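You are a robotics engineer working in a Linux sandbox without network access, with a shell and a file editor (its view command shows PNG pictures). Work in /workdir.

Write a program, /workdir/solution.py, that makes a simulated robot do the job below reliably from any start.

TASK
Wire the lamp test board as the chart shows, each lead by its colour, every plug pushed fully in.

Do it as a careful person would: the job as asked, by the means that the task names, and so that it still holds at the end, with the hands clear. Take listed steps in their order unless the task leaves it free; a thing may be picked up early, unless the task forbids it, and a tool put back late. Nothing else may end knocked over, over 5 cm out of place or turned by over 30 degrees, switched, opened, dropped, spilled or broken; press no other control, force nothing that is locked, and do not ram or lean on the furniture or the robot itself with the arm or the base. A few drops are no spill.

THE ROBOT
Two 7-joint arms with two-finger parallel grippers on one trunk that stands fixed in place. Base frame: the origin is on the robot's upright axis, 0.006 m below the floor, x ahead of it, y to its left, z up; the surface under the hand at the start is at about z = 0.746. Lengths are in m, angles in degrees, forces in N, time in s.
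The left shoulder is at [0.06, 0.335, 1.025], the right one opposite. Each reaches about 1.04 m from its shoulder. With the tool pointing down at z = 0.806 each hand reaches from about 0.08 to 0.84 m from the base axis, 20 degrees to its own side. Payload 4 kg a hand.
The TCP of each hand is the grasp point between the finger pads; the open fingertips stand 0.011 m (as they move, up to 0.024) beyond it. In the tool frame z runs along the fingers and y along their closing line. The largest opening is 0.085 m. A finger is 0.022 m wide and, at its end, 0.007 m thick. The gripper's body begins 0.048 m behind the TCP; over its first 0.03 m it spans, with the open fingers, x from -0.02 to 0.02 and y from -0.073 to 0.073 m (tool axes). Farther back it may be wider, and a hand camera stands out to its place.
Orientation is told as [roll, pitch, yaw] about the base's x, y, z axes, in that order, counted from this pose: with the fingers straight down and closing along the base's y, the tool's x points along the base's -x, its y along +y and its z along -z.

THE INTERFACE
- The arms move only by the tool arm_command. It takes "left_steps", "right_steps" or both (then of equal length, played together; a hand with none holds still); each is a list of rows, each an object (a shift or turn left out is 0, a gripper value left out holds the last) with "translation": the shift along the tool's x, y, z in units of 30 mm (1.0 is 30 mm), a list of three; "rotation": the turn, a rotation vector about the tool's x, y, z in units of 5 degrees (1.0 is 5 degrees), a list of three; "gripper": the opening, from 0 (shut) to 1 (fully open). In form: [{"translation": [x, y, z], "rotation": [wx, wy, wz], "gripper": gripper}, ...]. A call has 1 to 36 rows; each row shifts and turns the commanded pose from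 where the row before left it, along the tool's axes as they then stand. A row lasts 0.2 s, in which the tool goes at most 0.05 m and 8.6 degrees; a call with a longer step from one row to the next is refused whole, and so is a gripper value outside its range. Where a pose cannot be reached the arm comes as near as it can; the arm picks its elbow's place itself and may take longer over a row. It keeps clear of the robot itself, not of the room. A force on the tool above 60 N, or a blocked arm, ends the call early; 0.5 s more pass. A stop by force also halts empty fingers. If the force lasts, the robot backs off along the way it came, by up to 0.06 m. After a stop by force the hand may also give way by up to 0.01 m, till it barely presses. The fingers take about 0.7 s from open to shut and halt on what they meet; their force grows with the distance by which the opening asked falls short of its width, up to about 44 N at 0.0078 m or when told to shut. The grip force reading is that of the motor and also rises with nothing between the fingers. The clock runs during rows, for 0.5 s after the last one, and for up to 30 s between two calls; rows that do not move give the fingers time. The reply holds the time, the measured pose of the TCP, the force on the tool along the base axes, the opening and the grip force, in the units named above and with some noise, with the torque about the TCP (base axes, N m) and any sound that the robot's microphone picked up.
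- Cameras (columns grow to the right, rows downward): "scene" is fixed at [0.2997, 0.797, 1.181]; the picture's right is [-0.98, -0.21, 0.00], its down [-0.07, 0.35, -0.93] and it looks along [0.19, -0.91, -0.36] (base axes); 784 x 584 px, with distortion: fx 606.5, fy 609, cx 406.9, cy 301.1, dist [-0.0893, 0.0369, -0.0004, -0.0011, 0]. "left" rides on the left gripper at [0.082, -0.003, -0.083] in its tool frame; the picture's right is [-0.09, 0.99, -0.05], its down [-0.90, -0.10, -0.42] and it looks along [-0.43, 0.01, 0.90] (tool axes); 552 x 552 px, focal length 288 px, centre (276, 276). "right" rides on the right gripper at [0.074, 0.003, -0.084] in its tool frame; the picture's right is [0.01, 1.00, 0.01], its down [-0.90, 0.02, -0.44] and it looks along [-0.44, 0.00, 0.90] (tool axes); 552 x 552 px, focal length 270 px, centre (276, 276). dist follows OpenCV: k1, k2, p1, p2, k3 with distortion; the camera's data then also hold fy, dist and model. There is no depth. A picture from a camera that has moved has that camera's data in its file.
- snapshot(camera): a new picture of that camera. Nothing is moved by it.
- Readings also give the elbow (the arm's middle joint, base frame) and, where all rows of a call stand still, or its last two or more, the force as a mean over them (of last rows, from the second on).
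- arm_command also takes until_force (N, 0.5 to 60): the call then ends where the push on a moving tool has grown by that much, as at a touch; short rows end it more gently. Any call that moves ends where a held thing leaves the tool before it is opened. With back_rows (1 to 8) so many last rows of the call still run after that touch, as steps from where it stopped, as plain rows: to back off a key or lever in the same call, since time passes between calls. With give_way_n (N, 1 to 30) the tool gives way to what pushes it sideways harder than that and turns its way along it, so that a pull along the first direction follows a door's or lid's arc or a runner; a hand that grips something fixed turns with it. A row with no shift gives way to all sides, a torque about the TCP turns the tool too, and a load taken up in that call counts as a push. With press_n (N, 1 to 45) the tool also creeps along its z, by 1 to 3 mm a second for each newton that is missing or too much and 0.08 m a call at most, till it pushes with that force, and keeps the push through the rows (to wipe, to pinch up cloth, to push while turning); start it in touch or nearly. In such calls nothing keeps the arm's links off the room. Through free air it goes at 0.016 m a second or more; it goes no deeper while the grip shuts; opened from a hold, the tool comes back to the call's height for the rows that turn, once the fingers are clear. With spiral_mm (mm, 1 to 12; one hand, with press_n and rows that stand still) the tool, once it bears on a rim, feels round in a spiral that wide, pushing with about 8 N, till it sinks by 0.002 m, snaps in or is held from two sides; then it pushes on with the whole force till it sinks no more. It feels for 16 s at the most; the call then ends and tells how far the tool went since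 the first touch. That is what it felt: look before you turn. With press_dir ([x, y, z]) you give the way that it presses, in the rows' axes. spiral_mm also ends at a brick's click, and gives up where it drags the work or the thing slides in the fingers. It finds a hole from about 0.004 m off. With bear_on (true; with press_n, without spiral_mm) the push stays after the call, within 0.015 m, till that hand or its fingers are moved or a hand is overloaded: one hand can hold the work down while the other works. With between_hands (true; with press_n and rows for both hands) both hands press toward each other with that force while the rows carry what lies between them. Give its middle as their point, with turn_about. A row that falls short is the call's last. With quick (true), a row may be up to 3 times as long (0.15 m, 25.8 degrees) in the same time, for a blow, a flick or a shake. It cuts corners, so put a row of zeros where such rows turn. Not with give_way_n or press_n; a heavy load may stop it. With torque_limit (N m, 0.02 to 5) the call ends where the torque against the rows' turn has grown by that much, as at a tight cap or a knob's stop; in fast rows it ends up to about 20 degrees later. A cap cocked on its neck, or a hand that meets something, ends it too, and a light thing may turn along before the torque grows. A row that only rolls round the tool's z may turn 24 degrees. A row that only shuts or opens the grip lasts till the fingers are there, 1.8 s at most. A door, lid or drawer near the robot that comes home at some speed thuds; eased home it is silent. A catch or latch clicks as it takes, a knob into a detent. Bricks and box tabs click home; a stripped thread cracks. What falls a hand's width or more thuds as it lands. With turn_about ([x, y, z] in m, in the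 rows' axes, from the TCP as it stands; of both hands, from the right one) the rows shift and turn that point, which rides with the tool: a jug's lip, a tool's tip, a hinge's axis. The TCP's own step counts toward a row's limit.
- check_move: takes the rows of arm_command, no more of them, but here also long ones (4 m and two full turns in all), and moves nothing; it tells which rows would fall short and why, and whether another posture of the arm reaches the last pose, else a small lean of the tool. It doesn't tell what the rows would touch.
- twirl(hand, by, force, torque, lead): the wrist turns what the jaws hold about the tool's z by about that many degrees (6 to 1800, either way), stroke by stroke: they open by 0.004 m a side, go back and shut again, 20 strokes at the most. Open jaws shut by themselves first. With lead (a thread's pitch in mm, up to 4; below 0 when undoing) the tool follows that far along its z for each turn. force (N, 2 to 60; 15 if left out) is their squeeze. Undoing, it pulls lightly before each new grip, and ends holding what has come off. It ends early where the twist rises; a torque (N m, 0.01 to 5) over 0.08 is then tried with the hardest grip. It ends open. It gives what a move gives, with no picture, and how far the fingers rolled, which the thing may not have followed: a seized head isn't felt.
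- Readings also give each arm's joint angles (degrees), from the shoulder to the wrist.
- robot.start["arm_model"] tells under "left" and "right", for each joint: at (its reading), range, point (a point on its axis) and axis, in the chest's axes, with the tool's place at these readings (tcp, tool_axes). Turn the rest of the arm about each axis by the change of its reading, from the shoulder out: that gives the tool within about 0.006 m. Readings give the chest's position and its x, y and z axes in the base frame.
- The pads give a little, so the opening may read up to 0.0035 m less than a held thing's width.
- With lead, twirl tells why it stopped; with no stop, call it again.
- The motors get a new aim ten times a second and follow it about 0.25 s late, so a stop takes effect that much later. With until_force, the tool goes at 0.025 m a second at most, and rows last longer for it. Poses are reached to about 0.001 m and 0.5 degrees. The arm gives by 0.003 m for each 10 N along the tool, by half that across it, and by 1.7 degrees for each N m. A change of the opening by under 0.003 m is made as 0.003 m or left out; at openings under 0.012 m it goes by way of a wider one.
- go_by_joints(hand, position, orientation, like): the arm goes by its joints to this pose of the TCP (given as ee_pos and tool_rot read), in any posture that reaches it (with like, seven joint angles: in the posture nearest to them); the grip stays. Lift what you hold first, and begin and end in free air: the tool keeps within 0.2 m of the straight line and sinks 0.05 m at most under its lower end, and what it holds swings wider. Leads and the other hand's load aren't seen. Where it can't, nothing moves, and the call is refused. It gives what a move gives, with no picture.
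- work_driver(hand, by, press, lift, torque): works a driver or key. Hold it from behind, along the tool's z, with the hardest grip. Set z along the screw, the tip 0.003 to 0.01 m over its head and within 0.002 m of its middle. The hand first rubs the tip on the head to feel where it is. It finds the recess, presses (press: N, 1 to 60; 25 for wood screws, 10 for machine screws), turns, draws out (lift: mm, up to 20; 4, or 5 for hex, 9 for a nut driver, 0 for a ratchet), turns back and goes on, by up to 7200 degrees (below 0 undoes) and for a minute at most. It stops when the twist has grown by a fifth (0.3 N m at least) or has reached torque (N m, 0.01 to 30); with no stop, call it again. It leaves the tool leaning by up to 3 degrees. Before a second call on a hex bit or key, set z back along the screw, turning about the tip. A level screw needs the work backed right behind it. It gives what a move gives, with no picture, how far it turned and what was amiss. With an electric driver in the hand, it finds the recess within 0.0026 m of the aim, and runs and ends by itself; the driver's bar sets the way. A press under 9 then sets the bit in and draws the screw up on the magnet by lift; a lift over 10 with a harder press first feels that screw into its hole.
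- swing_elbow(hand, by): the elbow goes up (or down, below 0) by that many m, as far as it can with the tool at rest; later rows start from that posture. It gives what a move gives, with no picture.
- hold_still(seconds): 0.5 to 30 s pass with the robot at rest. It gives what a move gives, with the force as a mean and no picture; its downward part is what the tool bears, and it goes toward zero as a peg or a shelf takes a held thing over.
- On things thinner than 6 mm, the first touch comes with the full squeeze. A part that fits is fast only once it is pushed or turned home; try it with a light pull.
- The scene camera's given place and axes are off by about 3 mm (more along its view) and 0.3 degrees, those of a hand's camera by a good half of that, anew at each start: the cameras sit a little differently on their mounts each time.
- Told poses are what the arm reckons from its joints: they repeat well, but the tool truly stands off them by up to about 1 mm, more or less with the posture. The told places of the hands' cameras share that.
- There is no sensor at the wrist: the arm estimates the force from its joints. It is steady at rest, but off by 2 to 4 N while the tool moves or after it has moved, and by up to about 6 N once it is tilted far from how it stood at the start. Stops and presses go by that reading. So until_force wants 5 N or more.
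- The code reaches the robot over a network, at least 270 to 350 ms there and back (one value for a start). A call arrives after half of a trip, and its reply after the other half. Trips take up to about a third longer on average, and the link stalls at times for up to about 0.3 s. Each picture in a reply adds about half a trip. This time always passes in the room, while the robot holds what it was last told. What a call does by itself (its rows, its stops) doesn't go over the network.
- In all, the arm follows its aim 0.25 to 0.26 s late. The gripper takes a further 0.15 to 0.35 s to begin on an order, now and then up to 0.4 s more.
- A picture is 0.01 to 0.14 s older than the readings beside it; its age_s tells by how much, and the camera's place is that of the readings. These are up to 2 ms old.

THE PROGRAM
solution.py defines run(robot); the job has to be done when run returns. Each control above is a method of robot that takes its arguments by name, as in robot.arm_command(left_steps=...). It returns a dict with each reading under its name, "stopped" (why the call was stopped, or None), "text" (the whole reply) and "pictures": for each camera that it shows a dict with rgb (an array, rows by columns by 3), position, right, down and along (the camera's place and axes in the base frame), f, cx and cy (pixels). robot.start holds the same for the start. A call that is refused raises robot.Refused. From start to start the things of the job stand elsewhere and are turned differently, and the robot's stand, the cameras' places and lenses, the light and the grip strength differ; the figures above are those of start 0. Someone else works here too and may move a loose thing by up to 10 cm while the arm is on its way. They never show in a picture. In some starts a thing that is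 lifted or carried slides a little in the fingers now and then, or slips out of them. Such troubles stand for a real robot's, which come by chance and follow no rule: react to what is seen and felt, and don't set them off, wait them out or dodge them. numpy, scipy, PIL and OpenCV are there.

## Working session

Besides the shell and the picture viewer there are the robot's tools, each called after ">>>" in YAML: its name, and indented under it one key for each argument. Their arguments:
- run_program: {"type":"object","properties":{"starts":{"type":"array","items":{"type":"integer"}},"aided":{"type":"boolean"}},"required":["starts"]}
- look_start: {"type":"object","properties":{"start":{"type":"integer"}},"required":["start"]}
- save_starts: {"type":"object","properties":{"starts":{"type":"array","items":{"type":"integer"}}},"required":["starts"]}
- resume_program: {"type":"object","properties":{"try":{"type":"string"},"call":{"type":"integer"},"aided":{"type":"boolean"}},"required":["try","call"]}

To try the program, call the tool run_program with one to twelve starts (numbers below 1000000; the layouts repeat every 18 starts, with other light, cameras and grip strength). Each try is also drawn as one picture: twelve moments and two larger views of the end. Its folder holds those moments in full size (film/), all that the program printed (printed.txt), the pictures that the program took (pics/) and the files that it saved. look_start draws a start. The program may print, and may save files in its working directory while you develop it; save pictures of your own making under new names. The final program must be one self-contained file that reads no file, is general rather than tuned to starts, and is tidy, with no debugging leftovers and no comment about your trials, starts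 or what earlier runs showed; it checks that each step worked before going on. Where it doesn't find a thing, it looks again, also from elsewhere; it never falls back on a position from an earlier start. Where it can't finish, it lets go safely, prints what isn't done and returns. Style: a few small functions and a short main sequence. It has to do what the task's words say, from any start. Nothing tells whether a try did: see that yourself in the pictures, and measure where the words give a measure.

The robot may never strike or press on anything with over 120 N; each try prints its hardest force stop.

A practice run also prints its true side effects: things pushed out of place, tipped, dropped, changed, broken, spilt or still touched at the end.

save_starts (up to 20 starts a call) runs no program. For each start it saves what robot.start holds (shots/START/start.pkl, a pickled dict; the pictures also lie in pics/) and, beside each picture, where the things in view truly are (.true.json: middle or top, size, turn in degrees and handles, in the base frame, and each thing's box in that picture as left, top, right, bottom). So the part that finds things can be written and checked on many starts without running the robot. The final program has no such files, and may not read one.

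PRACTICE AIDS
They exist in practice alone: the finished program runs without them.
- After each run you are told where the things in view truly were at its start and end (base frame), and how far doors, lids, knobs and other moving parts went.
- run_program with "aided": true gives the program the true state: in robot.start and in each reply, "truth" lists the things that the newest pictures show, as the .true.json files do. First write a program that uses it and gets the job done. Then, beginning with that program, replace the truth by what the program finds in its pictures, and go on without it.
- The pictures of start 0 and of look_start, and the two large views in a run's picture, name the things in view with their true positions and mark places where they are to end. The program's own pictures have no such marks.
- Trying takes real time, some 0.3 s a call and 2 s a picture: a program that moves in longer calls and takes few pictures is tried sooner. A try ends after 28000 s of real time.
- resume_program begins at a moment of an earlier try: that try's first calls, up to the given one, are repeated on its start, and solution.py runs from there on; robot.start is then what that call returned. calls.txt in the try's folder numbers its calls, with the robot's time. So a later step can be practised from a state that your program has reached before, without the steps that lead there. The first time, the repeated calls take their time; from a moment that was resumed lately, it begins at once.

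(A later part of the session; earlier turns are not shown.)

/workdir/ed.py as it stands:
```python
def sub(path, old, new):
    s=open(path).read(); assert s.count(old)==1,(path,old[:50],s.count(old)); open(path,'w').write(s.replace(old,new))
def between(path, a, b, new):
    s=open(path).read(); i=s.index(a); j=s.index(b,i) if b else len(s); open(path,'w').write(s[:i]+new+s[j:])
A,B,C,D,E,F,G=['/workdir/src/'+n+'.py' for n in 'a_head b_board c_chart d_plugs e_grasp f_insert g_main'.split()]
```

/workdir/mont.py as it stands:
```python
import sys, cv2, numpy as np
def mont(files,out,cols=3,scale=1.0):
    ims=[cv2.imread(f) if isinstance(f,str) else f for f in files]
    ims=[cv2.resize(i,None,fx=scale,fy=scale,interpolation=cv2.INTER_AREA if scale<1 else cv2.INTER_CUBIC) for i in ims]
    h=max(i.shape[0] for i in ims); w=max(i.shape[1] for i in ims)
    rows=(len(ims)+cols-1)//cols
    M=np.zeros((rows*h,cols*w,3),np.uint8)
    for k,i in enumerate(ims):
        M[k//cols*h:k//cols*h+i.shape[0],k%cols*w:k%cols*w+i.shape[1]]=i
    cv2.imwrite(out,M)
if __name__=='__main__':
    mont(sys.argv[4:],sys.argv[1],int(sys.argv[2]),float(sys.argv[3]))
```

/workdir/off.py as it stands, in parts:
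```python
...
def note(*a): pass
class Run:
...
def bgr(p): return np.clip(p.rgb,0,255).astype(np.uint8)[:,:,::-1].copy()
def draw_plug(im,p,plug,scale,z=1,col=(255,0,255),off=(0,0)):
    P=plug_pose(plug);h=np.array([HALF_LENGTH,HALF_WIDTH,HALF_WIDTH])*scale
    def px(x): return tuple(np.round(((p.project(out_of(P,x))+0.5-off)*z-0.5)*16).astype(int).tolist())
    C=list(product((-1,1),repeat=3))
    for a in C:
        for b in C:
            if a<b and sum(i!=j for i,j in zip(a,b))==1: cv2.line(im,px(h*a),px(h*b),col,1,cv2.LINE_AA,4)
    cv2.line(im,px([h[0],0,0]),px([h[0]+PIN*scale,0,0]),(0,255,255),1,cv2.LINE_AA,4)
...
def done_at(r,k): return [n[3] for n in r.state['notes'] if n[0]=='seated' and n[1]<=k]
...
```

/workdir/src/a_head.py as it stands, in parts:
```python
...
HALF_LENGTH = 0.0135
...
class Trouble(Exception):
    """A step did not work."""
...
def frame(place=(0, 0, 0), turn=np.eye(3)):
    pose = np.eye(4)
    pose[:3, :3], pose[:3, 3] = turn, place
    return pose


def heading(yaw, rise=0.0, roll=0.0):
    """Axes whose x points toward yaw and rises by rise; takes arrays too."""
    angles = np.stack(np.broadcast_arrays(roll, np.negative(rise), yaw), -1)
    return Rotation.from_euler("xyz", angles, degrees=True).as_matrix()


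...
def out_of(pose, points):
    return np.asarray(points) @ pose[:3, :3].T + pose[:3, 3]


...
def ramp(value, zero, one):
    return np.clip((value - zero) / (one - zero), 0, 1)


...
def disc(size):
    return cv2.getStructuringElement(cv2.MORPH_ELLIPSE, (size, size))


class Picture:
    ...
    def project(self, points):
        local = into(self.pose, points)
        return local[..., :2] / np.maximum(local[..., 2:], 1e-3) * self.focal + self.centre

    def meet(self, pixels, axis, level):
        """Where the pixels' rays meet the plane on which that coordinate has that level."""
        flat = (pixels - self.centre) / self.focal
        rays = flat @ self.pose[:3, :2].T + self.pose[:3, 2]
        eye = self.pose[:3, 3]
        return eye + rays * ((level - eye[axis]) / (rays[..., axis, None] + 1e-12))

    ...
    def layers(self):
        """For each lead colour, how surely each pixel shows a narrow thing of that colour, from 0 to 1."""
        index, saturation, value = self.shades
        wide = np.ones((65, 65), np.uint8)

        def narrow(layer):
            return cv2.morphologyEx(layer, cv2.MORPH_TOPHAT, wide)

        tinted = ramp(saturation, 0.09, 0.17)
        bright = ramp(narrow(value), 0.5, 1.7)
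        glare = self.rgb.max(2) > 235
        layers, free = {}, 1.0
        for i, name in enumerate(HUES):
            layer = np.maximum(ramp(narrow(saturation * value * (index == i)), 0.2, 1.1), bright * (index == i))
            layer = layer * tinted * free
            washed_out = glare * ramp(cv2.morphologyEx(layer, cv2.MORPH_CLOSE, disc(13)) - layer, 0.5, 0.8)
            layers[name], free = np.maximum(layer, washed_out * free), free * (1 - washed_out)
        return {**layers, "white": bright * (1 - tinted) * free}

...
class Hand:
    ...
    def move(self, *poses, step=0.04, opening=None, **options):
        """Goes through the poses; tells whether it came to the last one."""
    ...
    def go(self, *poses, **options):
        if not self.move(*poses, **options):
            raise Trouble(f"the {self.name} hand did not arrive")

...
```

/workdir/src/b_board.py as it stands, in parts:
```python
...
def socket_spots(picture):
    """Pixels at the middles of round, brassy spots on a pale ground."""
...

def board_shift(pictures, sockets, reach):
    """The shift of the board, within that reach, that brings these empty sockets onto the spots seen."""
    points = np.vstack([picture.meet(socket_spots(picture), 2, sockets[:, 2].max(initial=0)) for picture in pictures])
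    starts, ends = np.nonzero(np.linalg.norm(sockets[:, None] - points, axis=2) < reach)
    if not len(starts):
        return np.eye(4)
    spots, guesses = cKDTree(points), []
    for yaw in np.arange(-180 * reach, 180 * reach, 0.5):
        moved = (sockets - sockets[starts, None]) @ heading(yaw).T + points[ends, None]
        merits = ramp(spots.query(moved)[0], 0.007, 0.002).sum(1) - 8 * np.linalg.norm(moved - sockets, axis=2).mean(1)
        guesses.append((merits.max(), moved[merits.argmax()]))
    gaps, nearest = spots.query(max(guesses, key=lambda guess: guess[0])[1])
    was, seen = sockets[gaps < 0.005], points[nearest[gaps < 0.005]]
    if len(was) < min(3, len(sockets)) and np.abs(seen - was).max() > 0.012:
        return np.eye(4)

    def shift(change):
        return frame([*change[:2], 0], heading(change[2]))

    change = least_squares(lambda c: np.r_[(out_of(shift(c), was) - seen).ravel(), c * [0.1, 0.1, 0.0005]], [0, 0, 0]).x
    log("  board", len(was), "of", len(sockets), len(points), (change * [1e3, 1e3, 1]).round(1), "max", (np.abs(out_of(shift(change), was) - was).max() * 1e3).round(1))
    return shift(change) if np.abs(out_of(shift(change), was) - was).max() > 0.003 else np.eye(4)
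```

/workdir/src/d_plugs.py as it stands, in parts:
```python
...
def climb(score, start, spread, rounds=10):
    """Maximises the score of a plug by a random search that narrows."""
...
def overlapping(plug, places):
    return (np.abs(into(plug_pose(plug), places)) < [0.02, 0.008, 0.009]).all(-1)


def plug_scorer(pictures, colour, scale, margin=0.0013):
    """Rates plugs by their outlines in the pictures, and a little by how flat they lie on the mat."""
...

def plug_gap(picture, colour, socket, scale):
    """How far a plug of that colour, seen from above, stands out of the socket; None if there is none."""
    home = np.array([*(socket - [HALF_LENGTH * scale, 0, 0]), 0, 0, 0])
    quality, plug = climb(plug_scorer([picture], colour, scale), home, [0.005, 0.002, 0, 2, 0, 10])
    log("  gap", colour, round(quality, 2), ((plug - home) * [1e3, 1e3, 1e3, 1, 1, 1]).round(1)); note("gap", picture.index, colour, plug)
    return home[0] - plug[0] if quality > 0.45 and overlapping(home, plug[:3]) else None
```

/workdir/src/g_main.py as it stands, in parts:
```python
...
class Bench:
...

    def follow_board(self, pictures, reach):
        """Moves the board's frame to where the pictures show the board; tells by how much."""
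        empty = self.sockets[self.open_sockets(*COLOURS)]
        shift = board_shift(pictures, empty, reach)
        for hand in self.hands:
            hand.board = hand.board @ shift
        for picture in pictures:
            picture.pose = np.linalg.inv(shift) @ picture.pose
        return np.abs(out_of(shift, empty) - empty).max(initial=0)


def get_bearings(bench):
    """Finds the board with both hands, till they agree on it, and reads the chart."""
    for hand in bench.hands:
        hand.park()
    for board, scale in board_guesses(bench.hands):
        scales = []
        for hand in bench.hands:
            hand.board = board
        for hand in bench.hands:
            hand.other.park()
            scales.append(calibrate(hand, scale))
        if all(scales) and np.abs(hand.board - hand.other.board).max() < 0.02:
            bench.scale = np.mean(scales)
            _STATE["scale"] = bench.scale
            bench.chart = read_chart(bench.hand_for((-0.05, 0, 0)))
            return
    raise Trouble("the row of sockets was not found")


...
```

View /workdir/v/a.png

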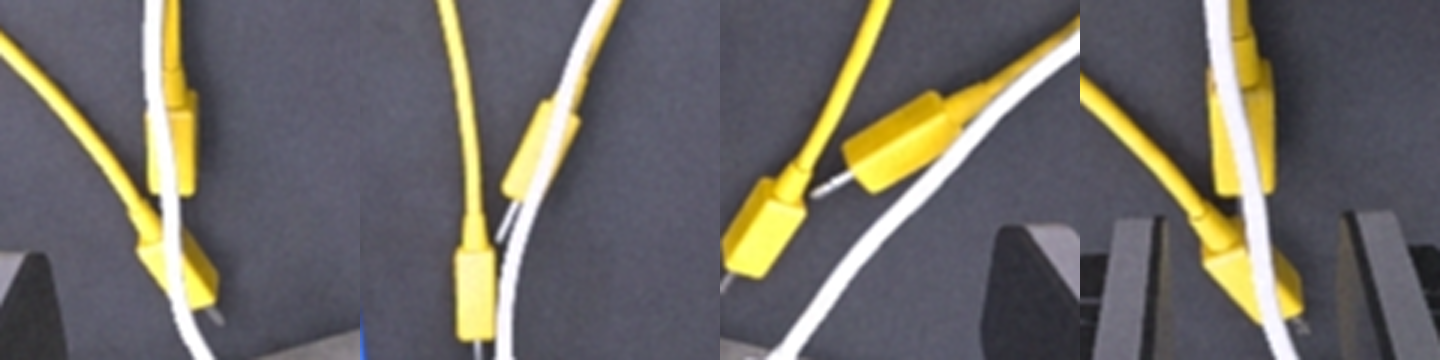

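```bash
cd /workdir && python3 - <<'E'
from off import *
import glob
for d in sorted(glob.glob('runs/020_*')):
    r=Run(d); N=r.state['notes']
    print(d[-2:],'held',*[f"{n[1]}:{((n[4]-n[3])*[1e3,1e3,1e3,1,1,1]).round()[[0,2,4]].astype(int).tolist()}" for n in N if n[0]=='held' and np.abs((n[4]-n[3])*[1e3,1e3,1e3,0,.5,0]).max()>1.5])
    print('   moved',*[f"{n[1]}:{np.linalg.norm((np.mean(n[4],0)-n[3])[:2])*1e3:.0f}" for n in N if n[0]=='scan' and len(n[4]) and np.linalg.norm((np.mean(n[4],0)-n[3])[:2])>0.008])
r=Run('020_start46'); ims=[]
for i in (75,76,82,53):
    p=r[i]; im=cv2.resize(bgr(p)[230:440,200:360],None,fx=2.5,fy=2.5,interpolation=cv2.INTER_CUBIC)
    for n in r.state['notes']:
        if n[0]=='held' and n[1]==i: draw_plug(im,p,n[3],r.scale,2.5,(0,255,0),(200,230)); draw_plug(im,p,n[4],r.scale,2.5,(255,0,255),(200,230))
    ims.append(im)
mont(ims,'v/a.png',4,1)
E
grep -E "^\[p(75|76|77)\]" runs/020_start46/log.txt | cut -c1-200 | head -24; grep " board " runs/020_start45/log.txt | head -48 | awk '{printf "%s | ", $0}' | tr -s ' '
```

```text
45 held 137:[0, 0, -7] 143:[3, 4, 1]
   moved 68:63 162:39 171:24 243:44
46 held 76:[4, 7, 0] 91:[1, -1, 4] 97:[1, -2, 3] 121:[2, 0, 1]
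   moved 55:14 59:91 72:23 136:39
51 held 44:[1, 0, -5] 89:[3, 1, -3]
   moved 79:57
56 held 59:[5, 8, -9] 65:[0, 0, -4] 80:[0, -1, -4] 110:[-1, -2, 1] 119:[3, 4, 8]
   moved
57 held 38:[0, 0, 1] 53:[0, 0, 3] 68:[2, -2, 0] 74:[1, 0, -7] 135:[-6, -8, 9] 202:[0, -2, 2]
   moved 49:20
58 held 38:[0, 0, 3] 126:[2, 3, -11]
   moved
[p75]   plug 1.14 [-39.4 -75.4   6.5  17.5  -0.2   7.3]
[p75]   grasp 2.02 [-43.1 -75.6   5.6] yaw -4 open 33.2
[p75]    cmd 696.5 l 7  [-67.5 -73.7  55.3] [  0.1 -25.3   1.9] F [1. 4. 0.] w 0.0333 q [  4  50 -44 104  82  45  81] 
[p76]   last look 1.1 1.28 [-0.3 -0.1  0. ]
[p76]    cmd 699.6 l 5 {'until_force': 15} [-48.6 -75.6  17.1] [  0.2 -25.8   1.9] F [-0.  1.  1.] w 0.0333 q [  5  55 -42 101  88  44  78] 
[p76]    cmd 701.4 l 5 {'until_force': 8} [-43.5 -76.2   5.4] [  0.2 -25.7   1.8] F [-2.  2.  2.] w 0.0333 q [  5  56 -41 101  89  44  78] 
[p76]    cmd 703.1 l 1  [-44.6 -76.7   6.1] [  0.1 -25.7   1.8] F [-2.  1.  2.] w 0.0131 q [  5  56 -41 101  89  44  78] 
[p76] TAKEN blue left socket 8 side -1
[p76]    cmd 707.1 l 5 {'until_force': 12} [-70.1 -76.7  75.2] [  0.2 -25.7   1.8] F [ 1.  1. -1.] w 0.0131 q [  4  48 -46 103  79  47  83] 
[p76]    cmd 709.6 l 3 {'until_force': 12} [-52.9 -42.7  96.7] [  0.  -25.9   6.3] F [ 1.  2. -1.] w 0.0131 q [ -1  46 -47 103  76  48  86] 
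[p77]   held 0.62 [-44.3 -43.  104.2   0.    0.2   0. ] d [ 3.5 -0.4  7.   0.   0.2  0. ]
[p77]   unmoved 0.136 [ 1.3 -0.8  2.5]
[p77]   board 5 of 9 6 [ 0.  -0.8  0. ] max 0.8
[p77]    cmd 714.5 l 5 {'until_force': 12} [-44.2 -62.1  30.1] [  0.2 -25.7   6.2] F [-6.  3. -0.] w 0.0128 q [  5  53 -41 101  84  45  78] 
[p77]    cmd 719.2 r 14  [ -19.4 -173.2  199.1] [ 45.   -0.2 -18.4] F [ 1. -1. -0.] w 0.0 q [-23  77 -96  84  70  52 101] 
[p77]    cmd 722.6 r 9  [   4.2 -119.9   86.6] [ 45.   -0.2 -18.4] F [ 1. -0. -1.] w 0.0 q [-15  85 -86  81  79  42  99] 
[p77]    cmd 724.0 r 3  [   4.3 -120.    81.6] [ 45.5  -0.1 -18.7] F [-0. -3.  8.] w 0.0 q [-16  86 -86  82  80  42  98] 
[p77]    cmd 725.5 r 3  [   4.3 -120.1   81.8] [ 46.1  -0.6 -18.7] F [-1. -4. 22.] w 0.0 q [-16  86 -86  83  81  40  97] 
[p77]    cmd 742.5 l 3 {'press_n': 11, 'spiral_mm': 8} [-44.8 -66.8  27.3] [  4.3 -25.6   4.2] F [-5.  1.  2.] w 0.0125 q [  9  54 -39  98  81  48  81] ['the left tool went since the first touch: [0.0
[p77]   felt 22.6 [-4.7 -2.5] False 
[p77]    cmd 745.3 r 9  [ -18.7 -171.5  198.5] [ 45.1   0.4 -18.6] F [ 0. -1. -3.] w 0.0 q [-22  77 -95  84  69  52 101] 
[p77] TROUBLE the pin did not find its socket
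[p77]    cmd 747.9 l 5 {'until_force': 12} [-67.7 -65.2   8. ] [  4.2 -25.6   4. ] F [-1.  2.  0.] w 0.0125 q [ 10  54 -37 102  85  46  73] 
[p77]    cmd 749.4 l 1  [-67.9 -64.6   6.8] [  4.2 -25.6   4.1] F [ 0.  2. -2.] w 0.0224 q [ 10  54 -37 102  85  46  73] 
[p19] board 14 of 14 39 [-0.1 0.3 -0.1] max 0.5 | [p24] board 7 of 14 7 [-0.2 0.3 -0. ] max 0.3 | [p28] board 14 of 14 39 [-0.1 0.2 -0.1] max 0.3 | [p33] board 7 of 14 7 [-0.5 -0.2 -0. ] max 0.6 | [p34] board 8 of 13 10 [ 1.5 -1.2 1.1] max 6.6 | [p36] board 7 of 13 7 [0.3 0.5 0.1] max 0.6 | [p41] board 5 of 13 5 [-0. 0. 0.1] max 0.2 | [p42] board 6 of 12 7 [ 2.3 -1. 1.3] max 6.5 | [p44] board 6 of 12 8 [ 1.7 -0.5 0.8] max 4.3 | [p49] board 12 of 12 37 [1. 0.1 0.3] max 2.0 | [p54] board 5 of 12 5 [ 1. -0.1 0.6] max 2.9 | [p55] board 6 of 11 7 [ 4.4 -0.9 1.8] max 8.7 | [p57] board 7 of 11 8 [ 0.4 -0.3 1.2] max 3.3 | [p59] board 5 of 11 5 [-0.4 -0.2 0.2] max 0.4 | [p64] board 7 of 11 7 [-0.3 0. 0.3] max 0.9 | [p68] board 10 of 10 30 [ 2.2 -0.3 2.4] max 8.8 | [p73] board 4 of 10 4 [-0.3 -0.4 0.2] max 0.4 | [p74] board 6 of 9 6 [ 1.8 -1.3 1.6] max 3.5 | [p76] board 4 of 9 4 [ 0.3 -0.2 0.2] max 0.5 | [p81] board 5 of 9 5 [0.5 0. 0.2] max 0.7 | [p82] board 7 of 8 7 [ 3.3 -1. 2.4] max 5.9 | [p87] board 8 of 8 23 [-0.8 -0.4 0.2] max 1.7 | [p92] board 4 of 8 4 [-2.8 0.2 -0.2] max 2.2 | [p93] board 6 of 7 7 [ 2.6 1.8 -1.6] max 8.7 | [p95] board 5 of 7 6 [-19. 1.1 4.9] max 37.6 | [p100] board 4 of 7 5 [ 1. -0.6 0.4] max 0.6 | [p101] board 6 of 6 8 [ 4.5 1. -1.4] max 9.0 | [p106] board 6 of 6 16 [-10.1 -0.2 2.6] max 18.1 | [p111] board 4 of 6 9 [-0.1 0.3 0.1] max 0.3 | [p116] board 5 of 6 5 [-0.5 0.3 0.1] max 0.9 | [p117] board 5 of 5 6 [ 2.3 1. -1.8] max 7.8 | [p119] board 5 of 5 6 [ 0.1 -0.4 -0.6] max 2.0 | [p124] board 5 of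 5 5 [-0.1 -0.4 -0.7] max 2.1 | [p128] board 4 of 4 12 [ 0.7 0.1 -2.4] max 8.0 | [p133] board 2 of 4 8 [ 0.4 0.1 -0. ] max 0.5 | [p138] board 4 of 4 4 [ 0. -0.2 -0.1] max 0.4 | [p139] board 3 of 3 4 [ 1.7 0.8 -1.8] max 7.2 | [p144] board 3 of 3 4 [ 0.4 0.1 -0.1] max 0.6 | [p148] board 2 of 2 10 [ 8.2 -4.6 -0.9] max 11.0 | [p153] board 1 of 2 1 [-0.2 -0.3 0. ] max 0.3 | [p154] board 1 of 1 3 [ 4.9 0.4 -0.2] max 5.1 | [p156] board 1 of 1 3 [ 1.3 0.1 -0.1] max 1.3 | [p158] board 1 of 1 2 [ 3.1 0.2 -0.1] max 3.2 | [p167] board 1 of 1 3 [-0. -0.1 0. ] max 0.1 | 
```

View /workdir/v/a.png

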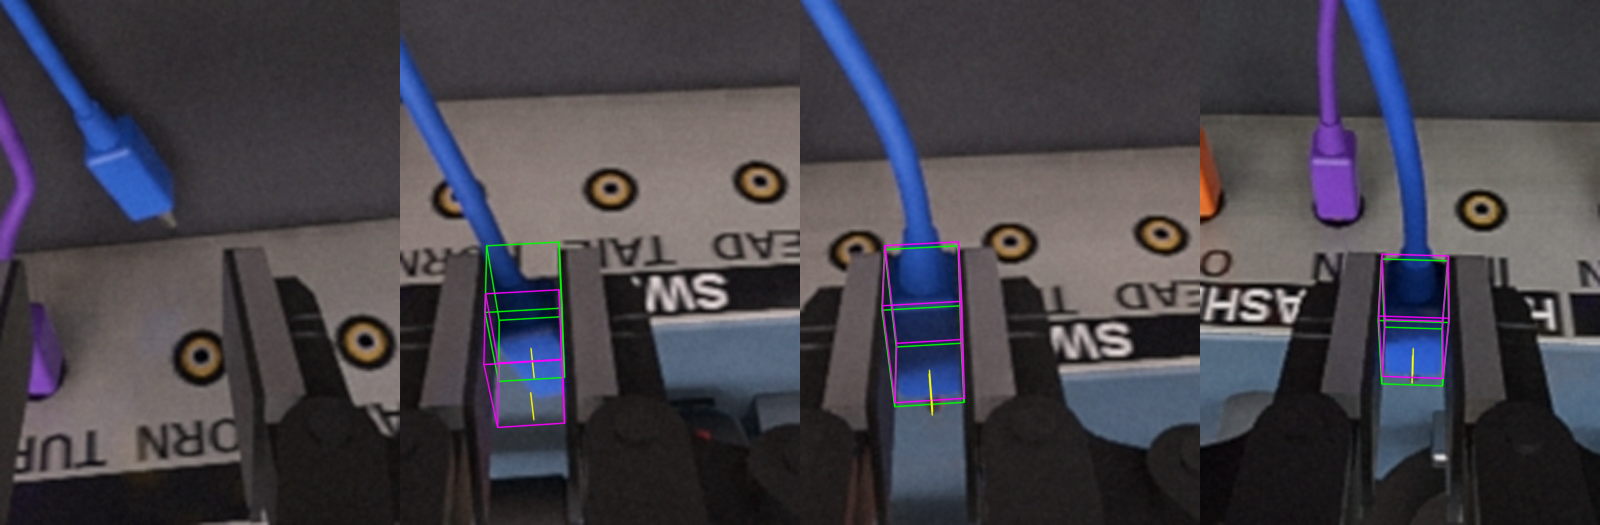

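```bash
cd /workdir && for s in 45 46 51 56 57 58; do grep -E " held " runs/020_start$s/log.txt | awk '{printf "%s ", $3}'; echo; grep -E " unmoved " runs/020_start$s/log.txt | awk '{printf "%s ", $3}'; echo;  grep -E " felt " runs/020_start$s/log.txt | cut -d' ' -f4- | sed 's/: it sank.*/S/' | awk '{printf "%s| ", $0}' | tr -s ' ' | sed 's/felt //g'; echo; done; cp -r src src_020
```

```text
0.86 0.82 236.7 3.5 0.77 369.5 4.4 0.88 595.0 2.1 0.86 785.7 6.7 0.84 918.2 5.4 0.8 1057.4 1.7 1.01 1230.2 5.6 1.01 1344.6 4.5 0.87 1511.9 4.1 0.86 1655.0 5.8 0.69 1800.4 5.5 0.68 0.99 2015.6 5.5 0.9 2278.9 5.2 
0.002 0.0 0.004 0.002 0.0 0.002 0.001 0.001 0.006 0.002 0.001 0.016 0.219 0.007 0.001 
3.5 [-1. 1.2] False )S| 4.4 [-0.6 -0.3] False )S| 2.1 [-0.3 0.8] False )S| 6.7 [0.1 1.4] False )S| 5.4 [-0.3 -0.8] False )S| 1.7 [-2.1 2.4] False )S| 5.6 [1.5 0.6] False S| 4.5 [0.3 1.3] False S| 4.1 [1.6 1.2] False S| 5.8 [-0.4 1.4] False S| 5.5 [0.9 0.7] False S| 7.7 [-0.7 0.5] False | 5.5 [1.1 1. ] False S| 5.2 [0.4 1.6] False S| 
0.92 171.0 6.0 0.87 248.7 6.0 0.93 370.2 5.6 0.94 443.2 2.3 0.76 0.62 0.86 0.6 932.1 0.2 0.62 990.9 -0.8 0.91 0.96 0.83 1263.5 5.9 0.89 1383.6 5.5 0.9 1495.5 5.2 0.91 0.91 0.7 
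0.002 0.016 0.004 0.001 0.019 0.136 0.001 0.021 0.039 0.003 0.002 0.004 0.0 0.002 0.001 0.004 0.019 
6.0 [-0.6 0.8] False )S| 6.0 [-0.4 1. ] False )S| 5.6 [-0.9 0.2] False S| 2.3 [-0.4 -0.3] True S| 3.9 [-0.4 1. ] False | 22.6 [-4.7 -2.5] False | 6.2 [-1.1 0.9] False | 0.2 [-0.1 0.3] True S| -0.8 [-0.4 -0.3] True S| 2.9 [0.4 0.2] False | 5.9 [0.4 1.8] False S| 5.5 [ 0.2 -0.2] False S| 5.2 [ 0.6 -0.5] False S| 4.9 [0. 0.8] False | 6.8 [-0.6 0.6] False | 
0.81 182.5 3.0 0.83 0.84 307.1 0.3 0.59 0.83 502.7 3.6 0.88 572.4 2.0 0.82 670.4 7.4 0.96 751.5 0.9 0.61 851.1 0.6 0.59 914.0 7.8 0.85 1026.8 6.0 0.78 1145.6 6.7 0.92 1263.3 3.2 0.91 1340.9 3.2 0.93 1448.2 -0.4 0.83 1510.3 -0.2 
0.002 0.001 0.001 0.038 0.002 0.001 0.0 0.045 0.006 -0.004 0.006 0.001 0.0 0.009 -0.001 0.038 
3.0 [0.7 1.3] False S| 0.3 [0.9 0.9] True S| 3.6 [0.9 1.2] False S| 2.0 [0.6 0.8] True S| 7.4 [1.3 2.4] False S| 0.9 [0.4 0.7] True S| 0.6 [0.6 0.9] True S| 7.8 [0.7 1.1] False S| 6.0 [0.2 1.5] False )S| 6.7 [1. 0.6] False S| 3.2 [0.5 1.4] False )S| 3.2 [0.6 1.9] False )S| -0.4 [0.3 1.7] True )S| -0.2 [0.4 0.3] True )S| 
0.85 0.87 0.86 0.79 0.79 501.2 5.6 0.61 0.66 0.94 0.59 945.9 6.6 0.95 1076.4 7.3 0.94 1153.1 6.9 0.9 1281.5 6.8 0.89 0.94 1498.5 9.7 0.9 
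0.002 0.002 0.003 0.004 0.004 0.19 0.011 0.001 0.035 0.001 0.007 0.001 0.005 0.312 0.017 
7.5 [-0.3 2.6] False | 5.2 [-0.3 0.4] False | 4.6 [0.2 1.4] False | 5.6 [0.7 2.6] False S| 3.8 [1.8 6.8] False | 5.2 [0.4 1.1] False | 6.1 [-0.1 1.5] False | 6.6 [0.5 1.6] False )S| 7.3 [0.6 1.4] False )S| 6.9 [0.2 0.4] False )S| 6.8 [-0. 2.3] False )S| 6.7 [0.8 0.8] False | 9.7 [-0.5 4. ] False )S| 5.7 [-0.4 -0.3] False | 
0.92 166.8 1.1 0.93 0.86 356.4 1.9 0.88 420.7 1.4 0.86 524.6 1.1 0.9 585.8 -0.3 0.62 693.9 -0.2 0.6 754.4 6.9 0.9 0.88 1083.7 1.1 0.92 0.89 1198.8 1.2 0.9 1305.2 4.2 0.52 1378.5 5.9 0.93 
0.001 0.002 0.001 0.001 0.032 0.012 0.006 0.051 0.003 0.001 0.0 0.0 0.002 0.24 0.022 
1.1 [-0. 1.3] True S| 5.9 [0.2 0.9] False | 1.9 [1.8 1.7] True )S| 1.4 [0.5 0.8] True S| 1.1 [0.9 1. ] True )S| -0.3 [-0.3 0.6] True )S| -0.2 [0.3 0.4] True S| 6.9 [0.2 1.7] False S| 1.1 [0.9 0.4] True S| 1.2 [0.5 0.5] True S| 4.2 [0.5 1.2] False S| 5.9 [-3.6 4.2] False S| 2.1 [-0. 2.] False | 
0.92 160.2 0.6 0.88 221.9 0.8 0.99 326.5 2.0 0.9 387.7 1.4 0.94 0.91 570.5 1.2 0.89 633.0 2.9 0.85 735.6 1.7 0.85 824.3 2.6 0.97 927.9 1.0 0.92 997.7 1.1 0.91 1095.1 0.9 0.91 1164.8 0.2 0.61 1265.0 2.5 0.65 1327.1 0.4 
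0.001 0.005 0.005 0.001 0.0 0.0 0.004 0.005 0.004 0.016 0.005 0.016 0.021 0.02 0.01 
0.6 [0.1 0.1] True S| 0.8 [ 0.1 -0.1] True S| 2.0 [-0.6 -0.5] True )S| 1.4 [-0.6 1.1] True )S| 1.2 [0.1 0.6] True )S| 2.9 [0.3 0.9] True )S| 1.7 [-0.1 1.5] True )S| 2.6 [0.1 2. ] True )S| 1.0 [0.2 0.2] True S| 1.1 [0.5 0.2] True S| 0.9 [-0.5 1.2] True )S| 0.2 [-0.6 0.6] True )S| 2.5 [0.2 2.2] True )S| 0.4 [0.5 1.1] True )S| 
```

```bash
cd /workdir && cat > p2.py <<'E'
from ed import *
sub(A,'''        if not self.move(*poses, **options):
            raise Trouble(f"the {self.name} hand did not arrive")''','''        if not self.move(*poses, **options) and (self.readings["stopped"] or not self.move(poses[-1], step=0.015)):
            raise Trouble(f"the {self.name} hand did not arrive")''')
sub(A,'''        layers, free = {}, 1.0
''','''        pale, count = ndimage.label(glare & (tinted < 0.5))
        layers, free = {}, 1.0
''')
sub(A,'''            washed_out = glare * ramp(cv2.morphologyEx(layer, cv2.MORPH_CLOSE, disc(13)) - layer, 0.5, 0.8)
''','''            # Glare that the colour encloses belongs to it; a white cord that crosses it leads on outside.
            closed = cv2.morphologyEx(layer, cv2.MORPH_CLOSE, disc(13))
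            enclosed = np.r_[1, ndimage.mean(closed, pale, np.arange(count) + 1)][pale] > 0.4
            washed_out = glare * enclosed * ramp(closed - layer, 0.5, 0.8)
''')
between(B,'def board_shift',None,'''def board_shift(marks, points, reach):
    """The shift of the board, within that reach, that brings its marks onto the points where marks are seen."""
    starts, ends = np.nonzero(np.linalg.norm(marks[:, None] - points, axis=2) < reach)
    if not len(starts):
        return np.eye(4)
    tree, guesses = cKDTree(points), []
    for yaw in np.arange(-180 * reach, 180 * reach, 0.5):
        moved = (marks - marks[starts, None]) @ heading(yaw).T + points[ends, None]
        merits = ramp(tree.query(moved)[0], 0.007, 0.003).sum(1) - 20 * np.linalg.norm(moved - marks, axis=2).mean(1)
        guesses.append((merits.max(), moved[merits.argmax()]))
    gaps, nearest = tree.query(max(guesses, key=lambda guess: guess[0])[1])
    was, seen = marks[gaps < 0.005], points[nearest[gaps < 0.005]]
    if len(was) < 3 and np.abs(seen - was).max() > 0.012:
        return np.eye(4)

    def shift(change):
        return frame([*change[:2], 0], heading(change[2]))

    change = least_squares(lambda c: np.r_[(out_of(shift(c), was) - seen).ravel(), c * [0.1, 0.1, 0.0005]],
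                           [0, 0, 0], loss="soft_l1", f_scale=0.001).x
    log("  board", len(was), "of", len(points), (change * [1e3, 1e3, 1]).round(1), "max", (np.abs(out_of(shift(change), was) - was).max() * 1e3).round(1), "res", ((out_of(shift(change), was) - seen)[:, 0] * 1e3).round(1))
    return shift(change)


''')
between(D,'def plug_gap',None,'''def plug_front(picture, colour, socket, scale, least=0.45):
    """Where the front of a plug of that colour is seen at the socket; None if no outline fits at least that well."""
    home = np.array([*(socket - [HALF_LENGTH * scale, 0, 0]), 0, 0, 0])
    if np.abs(picture.project(socket) - picture.centre).max() > 0.6 * picture.focal:
        return None
    quality, plug = climb(plug_scorer([picture], colour, scale), home, [0.007, 0.003, 0, 2, 0, 10])
    log("  front", colour, round(quality, 2), ((plug - home) * [1e3, 1e3, 1e3, 1, 1, 1]).round(1)); note("gap", picture.index, colour, plug)
    return socket + plug[:3] - home[:3] if quality > least and overlapping(home, plug[:3]) else None


''')
between(G,'    def follow_board','def get_bearings','''    def follow_board(self, pictures, reach):
        """Moves the board's frame to where the pictures show the empty sockets and the seated plugs."""
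        sockets, raised = self.sockets, [0, 0, 1]  # Plugs are raised, so that they never pair with empty sockets.
        points = [picture.meet(socket_spots(picture), 2, sockets[0, 2]) for picture in pictures]
        fronts = [plug_front(p, self.chart[i], sockets[i], self.scale, 0.8) for p, i in product(pictures, self.done)]
        points += [front + raised for front in fronts if front is not None]
        sockets[list(self.done)] += raised
        shift = board_shift(sockets, np.vstack(points), reach)
        for hand in self.hands:
            hand.board = hand.board @ shift
        for picture in pictures:
            picture.pose = np.linalg.inv(shift) @ picture.pose


''')
E
python3 p2.py && cat > h6.py <<'E'
from off import *
import off,time
def log(*a):
    if 'board' in a[0]: print(*a)
off.log=log
class B_(Bench):
    def __init__(s,r,k):
        s.hands=[]; s.scale=r.scale; s.done=set(done_at(r,k-1)); s.chart="green green red yellow white red yellow white blue purple blue purple orange orange".split()
r=Run(sys.argv[1]); t=time.time()
for k in range(int(sys.argv[2]),min(len(r),int(sys.argv[3]))):
    x,y,z=r.meta[k]['tip'][:3,3]
    kind='survey' if any(n[0]=='survey' and n[1]==k for n in r.state['notes']) else 'held' if any(n[0]=='held' and n[1]==k for n in r.state['notes']) else 'mate' if abs(z-0.2)<0.004 else 'top' if x>0.04 else None
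    if kind:
        b=B_(r,k); print(k,kind,len(b.done),end='')
        b.follow_board([r[k+i] for i in range(4 if kind=='survey' else 1)],0.15 if kind=='survey' else 0.018 if kind=='held' else 0.03)
print(time.time()-t)
E
python3 h6.py 020_start45 120 182; python3 h6.py 020_start58 90 140
```

```text
123 held 9  board 7 of 7 [-0.6 -0.4 -0.8] max 2.0 res [-0.3  1.8 -0.4 -0.1 -0.3 -0.8  1.3]
124 survey 10  board 10 of 22 [-0.9  0.  -0.4] max 2.6 res [ 0.1  0.6 -0.2 -0.7  0.1 -0.8  0.3  1.3  0.3 -0.6]
128 survey 10  board 12 of 18 [-2.  -0.3 -0.2] max 2.7 res [ 4.2  3.4 -2.  -0.9 -0.8 -2.1  0.4 -0.2  0.6 -0.5  1.2  0.2]
137 held 10  board 7 of 7 [ 0.5 -0.   0.8] max 2.5 res [ 1.9 -2.7  0.6 -0.5 -0.7 -0.   0.7]
138 mate 11  board 7 of 8 [-1.3 -0.2 -0.2] max 1.5 res [-0.8  0.8  1.2 -1.   0.2 -1.3  0.6]
143 held 11  board 7 of 8 [-0.8 -0.1 -0.4] max 1.4 res [-0.3  1.5 -0.9  0.5 -1.3  0.4  0.1]
144 survey 12  board 10 of 22 [-1.2 -0.2 -0.5] max 3.6 res [-0.2  0.4  1.  -1.  -0.4 -0.2 -0.   0.3  0.8 -0.6]
152 held 12  board 5 of 5 [ 1.2 -0.   1.6] max 6.1 res [ 0.2  0.1 -1.   1.  -0.3]
153 mate 13  board 7 of 9 [-0.7  0.2 -0.2] max 0.7 res [ 0.1  0.4  0.2 -1.  -0.2 -0.6  1.5]
154 top 13  board 5 of 5 [-0.1  0.7 -0. ] max 0.7 res [-0.2  0.4  0.3 -0.8  0.3]
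155 mate 13  board 7 of 9 [ 0.1  0.5 -0.8] max 3.8 res [ 0.4  0.5 -0.8 -1.2  0.  -0.4  1.7]
156 top 13  board 5 of 5 [ 1.3  0.6 -0.4] max 3.2 res [ 0.   0.7 -0.9 -0.8  1. ]
157 mate 13  board 7 of 8 [-1.4  0.5 -1.1] max 3.4 res [ 0.4  0.9 -1.9 -1.4  0.  -0.3  1.9]
166 mate 13  board 7 of 9 [-1.6  0.5 -1.1] max 3.2 res [ 0.4  0.8 -2.6 -1.1  0.3 -0.5  1.6]
175 held 13  board 5 of 6 [-4.3  0.9 -2.6] max 5.2 res [-0.7  0.2  0.8 -1.   0.5]
176 top 14  board 5 of 8 [ 0.1  1.8 -1.8] max 8.3 res [ 0.2  0.3 -1.5 -0.5  1.4]
177 top 14  board 8 of 9 [-2.2  1.4 -2.5] max 9.2 res [ 0.9  1.1 -2.2 -1.8 -0.9  0.2  0.2  1.2]
178 top 14  board 8 of 8 [-3.2  1.2 -3.7] max 12.1 res [-0.4  0.4  0.2 -0.5 -0.  -0.1  0.2  0.1]
179 top 14  board 3 of 5 [-2.7  1.3 -4. ] max 18.0 res [ 0.  -0.3  0.3]
180 top 14  board 5 of 5 [-4.1  1.3 -3.3] max 18.9 res [-0.1 -0.1  0.3 -0.2  0.2]
181 mate 14  board 10 of 10 [-2.9  0.8 -3.6] max 14.3 res [ 0.3 -0.4  0.1  0.2 -0.6 -0.5  0.6 -0.3  0.1  0.3]
15.06419563293457
96 held 8  board 7 of 7 [-0.1  0.1  0. ] max 0.2 res [ 0.1  0.1  0.1 -0.5  0.1 -0.3  0.4]
97 mate 9  board 7 of 8 [ 0.1  0.4 -0.1] max 0.5 res [ 0.  -0.   0.1  0.1 -0.3 -0.3  0.4]
102 held 9  board 8 of 8 [0.3 0.2 0.1] max 0.4 res [ 0.3  0.2 -0.2 -0.2 -0.1 -0.4  0.1  0.4]
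103 survey 10  board 12 of 30 [-0.2 -0.3 -0.2] max 1.1 res [ 0.2  0.1  0.1 -0.2 -0.1  0.  -0.4 -0.2 -0.2  0.7  0.1 -0. ]
111 held 10  board 8 of 8 [ 0.3  0.1 -0. ] max 0.3 res [-0.4 -0.3  0.9  0.5 -0.2 -0.4  0.  -0. ]
112 mate 11  board 9 of 11 [-0.2  0.1  0.1] max 0.6 res [-0.1  0.1 -0.4  1.2 -0.2  0.2 -0.2 -0.2  0.2]
117 held 11  board 6 of 6 [ 0.3 -0.1  0.2] max 0.5 res [ 0.1 -0.5  0.4  0.1  0.1 -0.2]
118 survey 12  board 11 of 26 [-0.5 -0.1 -0.1] max 1.1 res [-0.2  0.5 -0.3 -0.3  0.4 -0.6  0.1 -0.   0.8  0.3 -0.7]
126 held 12  board 6 of 7 [ 0.1  0.1 -0. ] max 0.2 res [-0.4 -0.1  1.  -0.1  0.2 -0.3]
127 mate 13  board 7 of 8 [-0.3  0.3 -0.1] max 0.3 res [-0.3  0.2  0.4  0.  -0.1 -0.6  0.4]
132 held 13  board 5 of 5 [-0.3  0.3  0.2] max 0.7 res [ 0.  -0.6  0.8  0.1 -0.2]
133 top 14  board 6 of 6 [-1.1 -0.1 -0.1] max 1.0 res [-0.1 -0.   0.1 -0.1  0.2 -0.2]
134 top 14  board 7 of 7 [-0.9 -0.2 -0.1] max 0.9 res [ 0.1 -0.1 -0.2  0.4 -0.2  0.1 -0. ]
135 top 14  board 7 of 8 [-1.4 -0.2 -0. ] max 1.4 res [ 0.5 -0.3 -0.2 -0.2  0.   0.1  0.1]
136 top 14  board 7 of 7 [-1.8  0.1  0. ] max 1.7 res [ 0.2 -0.3 -0.1 -0.1  1.1 -0.2 -0.2]
137 top 14  board 5 of 6 [-1.7  0.2 -0. ] max 1.8 res [-0.  -0.4  0.9  0.  -0.3]
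10.007799625396729
```

```bash
cd /workdir && cat > vh.py <<'E'
"""vh.py run:i ... : in-hand pictures with the guess (green) and the fit (magenta)"""
from off import *
ims=[];raw=[]
for a in sys.argv[1:]:
    d,i=a.split(':'); i=int(i); r=Run(d)
    p=r[i]; im=cv2.resize(bgr(p)[270:440,225:335],None,fx=2.5,fy=2.5,interpolation=cv2.INTER_CUBIC); raw.append(im.copy())
    for n in r.state['notes']:
        if n[0]=='held' and n[1]==i: draw_plug(im,p,n[3],r.scale,2.5,(0,255,0),(225,270)); draw_plug(im,p,n[4],r.scale,2.5,(255,0,255),(225,270))
    ims.append(im)
mont(raw+ims,'v/a.png',len(ims),1)
E
python3 vh.py 020_start56:59 020_start56:65 020_start56:119 020_start56:125 020_start45:143 020_start45:137; grep -E "^\[p(59|119)\]" runs/020_start56/log.txt | cut -c1-140;  grep -E "^\[p(143)\]" runs/020_start45/log.txt | cut -c1-140
```

```text
[p59]   last look 1.12 1.27 [ 0.3  0.2 -0. ]
[p59]    cmd 570.1 l 5 {'until_force': 15} [-194.8  179.6   14.6] [ -0.2 -16.5  -3.6] F [-1.  0. -1.] w 0.0232 q [ -1  47 -48 119  83  41  7
[p59]    cmd 571.8 l 4 {'until_force': 8} [-191.1  179.6    3.3] [ -0.2 -16.5  -3.6] F [-0. -0. -1.] w 0.0232 q [  0  49 -47 119  85  40  77
[p59]    cmd 573.4 l 1  [-191.2  179.2    3.7] [  0.2 -16.6  -3.7] F [-1. -0. -0.] w 0.0112 q [  0  49 -47 119  85  41  77] 
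[p59] TAKEN white left socket 4 side -1
[p59]    cmd 577.2 l 5 {'until_force': 12} [-190.7  179.    75.5] [  0.2 -16.5  -3.7] F [-1. -0. -2.] w 0.0112 q [ -5  41 -55 116  69  46  9
[p59]    cmd 589.4 l 15 {'until_force': 12} [-191.3  179.1  360.3] [  0.2 -16.5  -3.7] F [-0.  0. -3.] w 0.0112 q [-20  25 -79  83  38  82 1
[p59]    cmd 597.5 l 36  [-109.6   50.8  200.1] [  0.4 -16.5   0.2] F [ 0. -0. -0.] w 0.0112 q [ 10  47 -61  77  57  74 106] 
[p59]    cmd 600.7 l 12  [-49.2 121.5  93.6] [  0.4 -16.5   0.2] F [-2. -1. -2.] w 0.0112 q [  1  54 -55  83  64  61 108] 
[p119]   last look 0.97 0.96 [-0.3  0.4  0. ]
[p119]    cmd 1443.7 r 5 {'until_force': 15} [ -90.4 -150.1   15.3] [  0.  -16.4  57.5] F [-1. -1.  4.] w 0.0264 q [-33  78 -83 100  81  64 
[p119]    cmd 1445.4 r 4 {'until_force': 8} [ -86.6 -149.1    7. ] [ -0.5 -16.4  57.5] F [-0. -3.  8.] w 0.0264 q [-33  78 -82 100  82  64 1
[p119]    cmd 1447.0 r 1  [ -85.3 -149.5    8.2] [ -0.8 -16.6  57.4] F [ 2. -2. 10.] w 0.0116 q [-33  78 -82 100  83  63 171] 
[p119] TAKEN orange right socket 12 side -1
[p119]    cmd 1450.6 r 4 {'until_force': 12} [ -87.2 -148.    71.1] [ -0.2 -16.5  56.9] F [-3. -0. -2.] w 0.0116 q [-33  72 -87  98  75  68 
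[p119]    cmd 1462.5 r 15 {'until_force': 12} [ -89.5 -147.7  340.8] [ -0.2 -16.7  57. ] F [-2. -1. -0.] w 0.0116 q [ -20   69 -131   70   8
[p119]    cmd 1469.5 r 27  [-109.7 -250.   199.6] [ -0.8 -16.3   0.4] F [-2.  0.  1.] w 0.0116 q [-41  60 -99 100  73  85 118] 
[p119]    cmd 1472.5 r 11  [ -46.5 -198.4   98.3] [ -0.7 -16.3   0.4] F [-2. -0.  3.] w 0.0116 q [-29  69 -87  95  85  79 114] 
[p143]   last look 1.2 0.99 [ 0.8 -0.6  0. ]
[p143]    cmd 1856.2 l 5 {'until_force': 15} [-74.9   4.9  14.7] [  0.2 -15.5 -32.2] F [-1.  2.  5.] w 0.0216 q [  0  56 -52 102  73  42 123
[p143]    cmd 1857.8 l 4 {'until_force': 8} [-71.8   2.3   6.9] [  0.4 -15.9 -32.2] F [0. 2. 9.] w 0.022 q [  0  56 -51 102  74  42 122] 
[p143]    cmd 1859.3 l 1  [-70.8   2.6   7.2] [  0.2 -15.9 -32.1] F [0. 1. 8.] w 0.0112 q [  0  56 -51 102  74  42 122] 
[p143] TAKEN white left socket 7 side -1
[p143]    cmd 1863.0 l 4 {'until_force': 12} [-70.8   3.   74.5] [  0.  -15.6 -32.1] F [-2.  1.  0.] w 0.0112 q [ -4  52 -59  99  64  49 130
[p143]    cmd 1865.1 l 6 {'until_force': 12} [-47.4   0.   96.5] [  0.1 -16.5   4.3] F [-2. -1.  1.] w 0.0112 q [  8  48 -48  91  59  56  98
```

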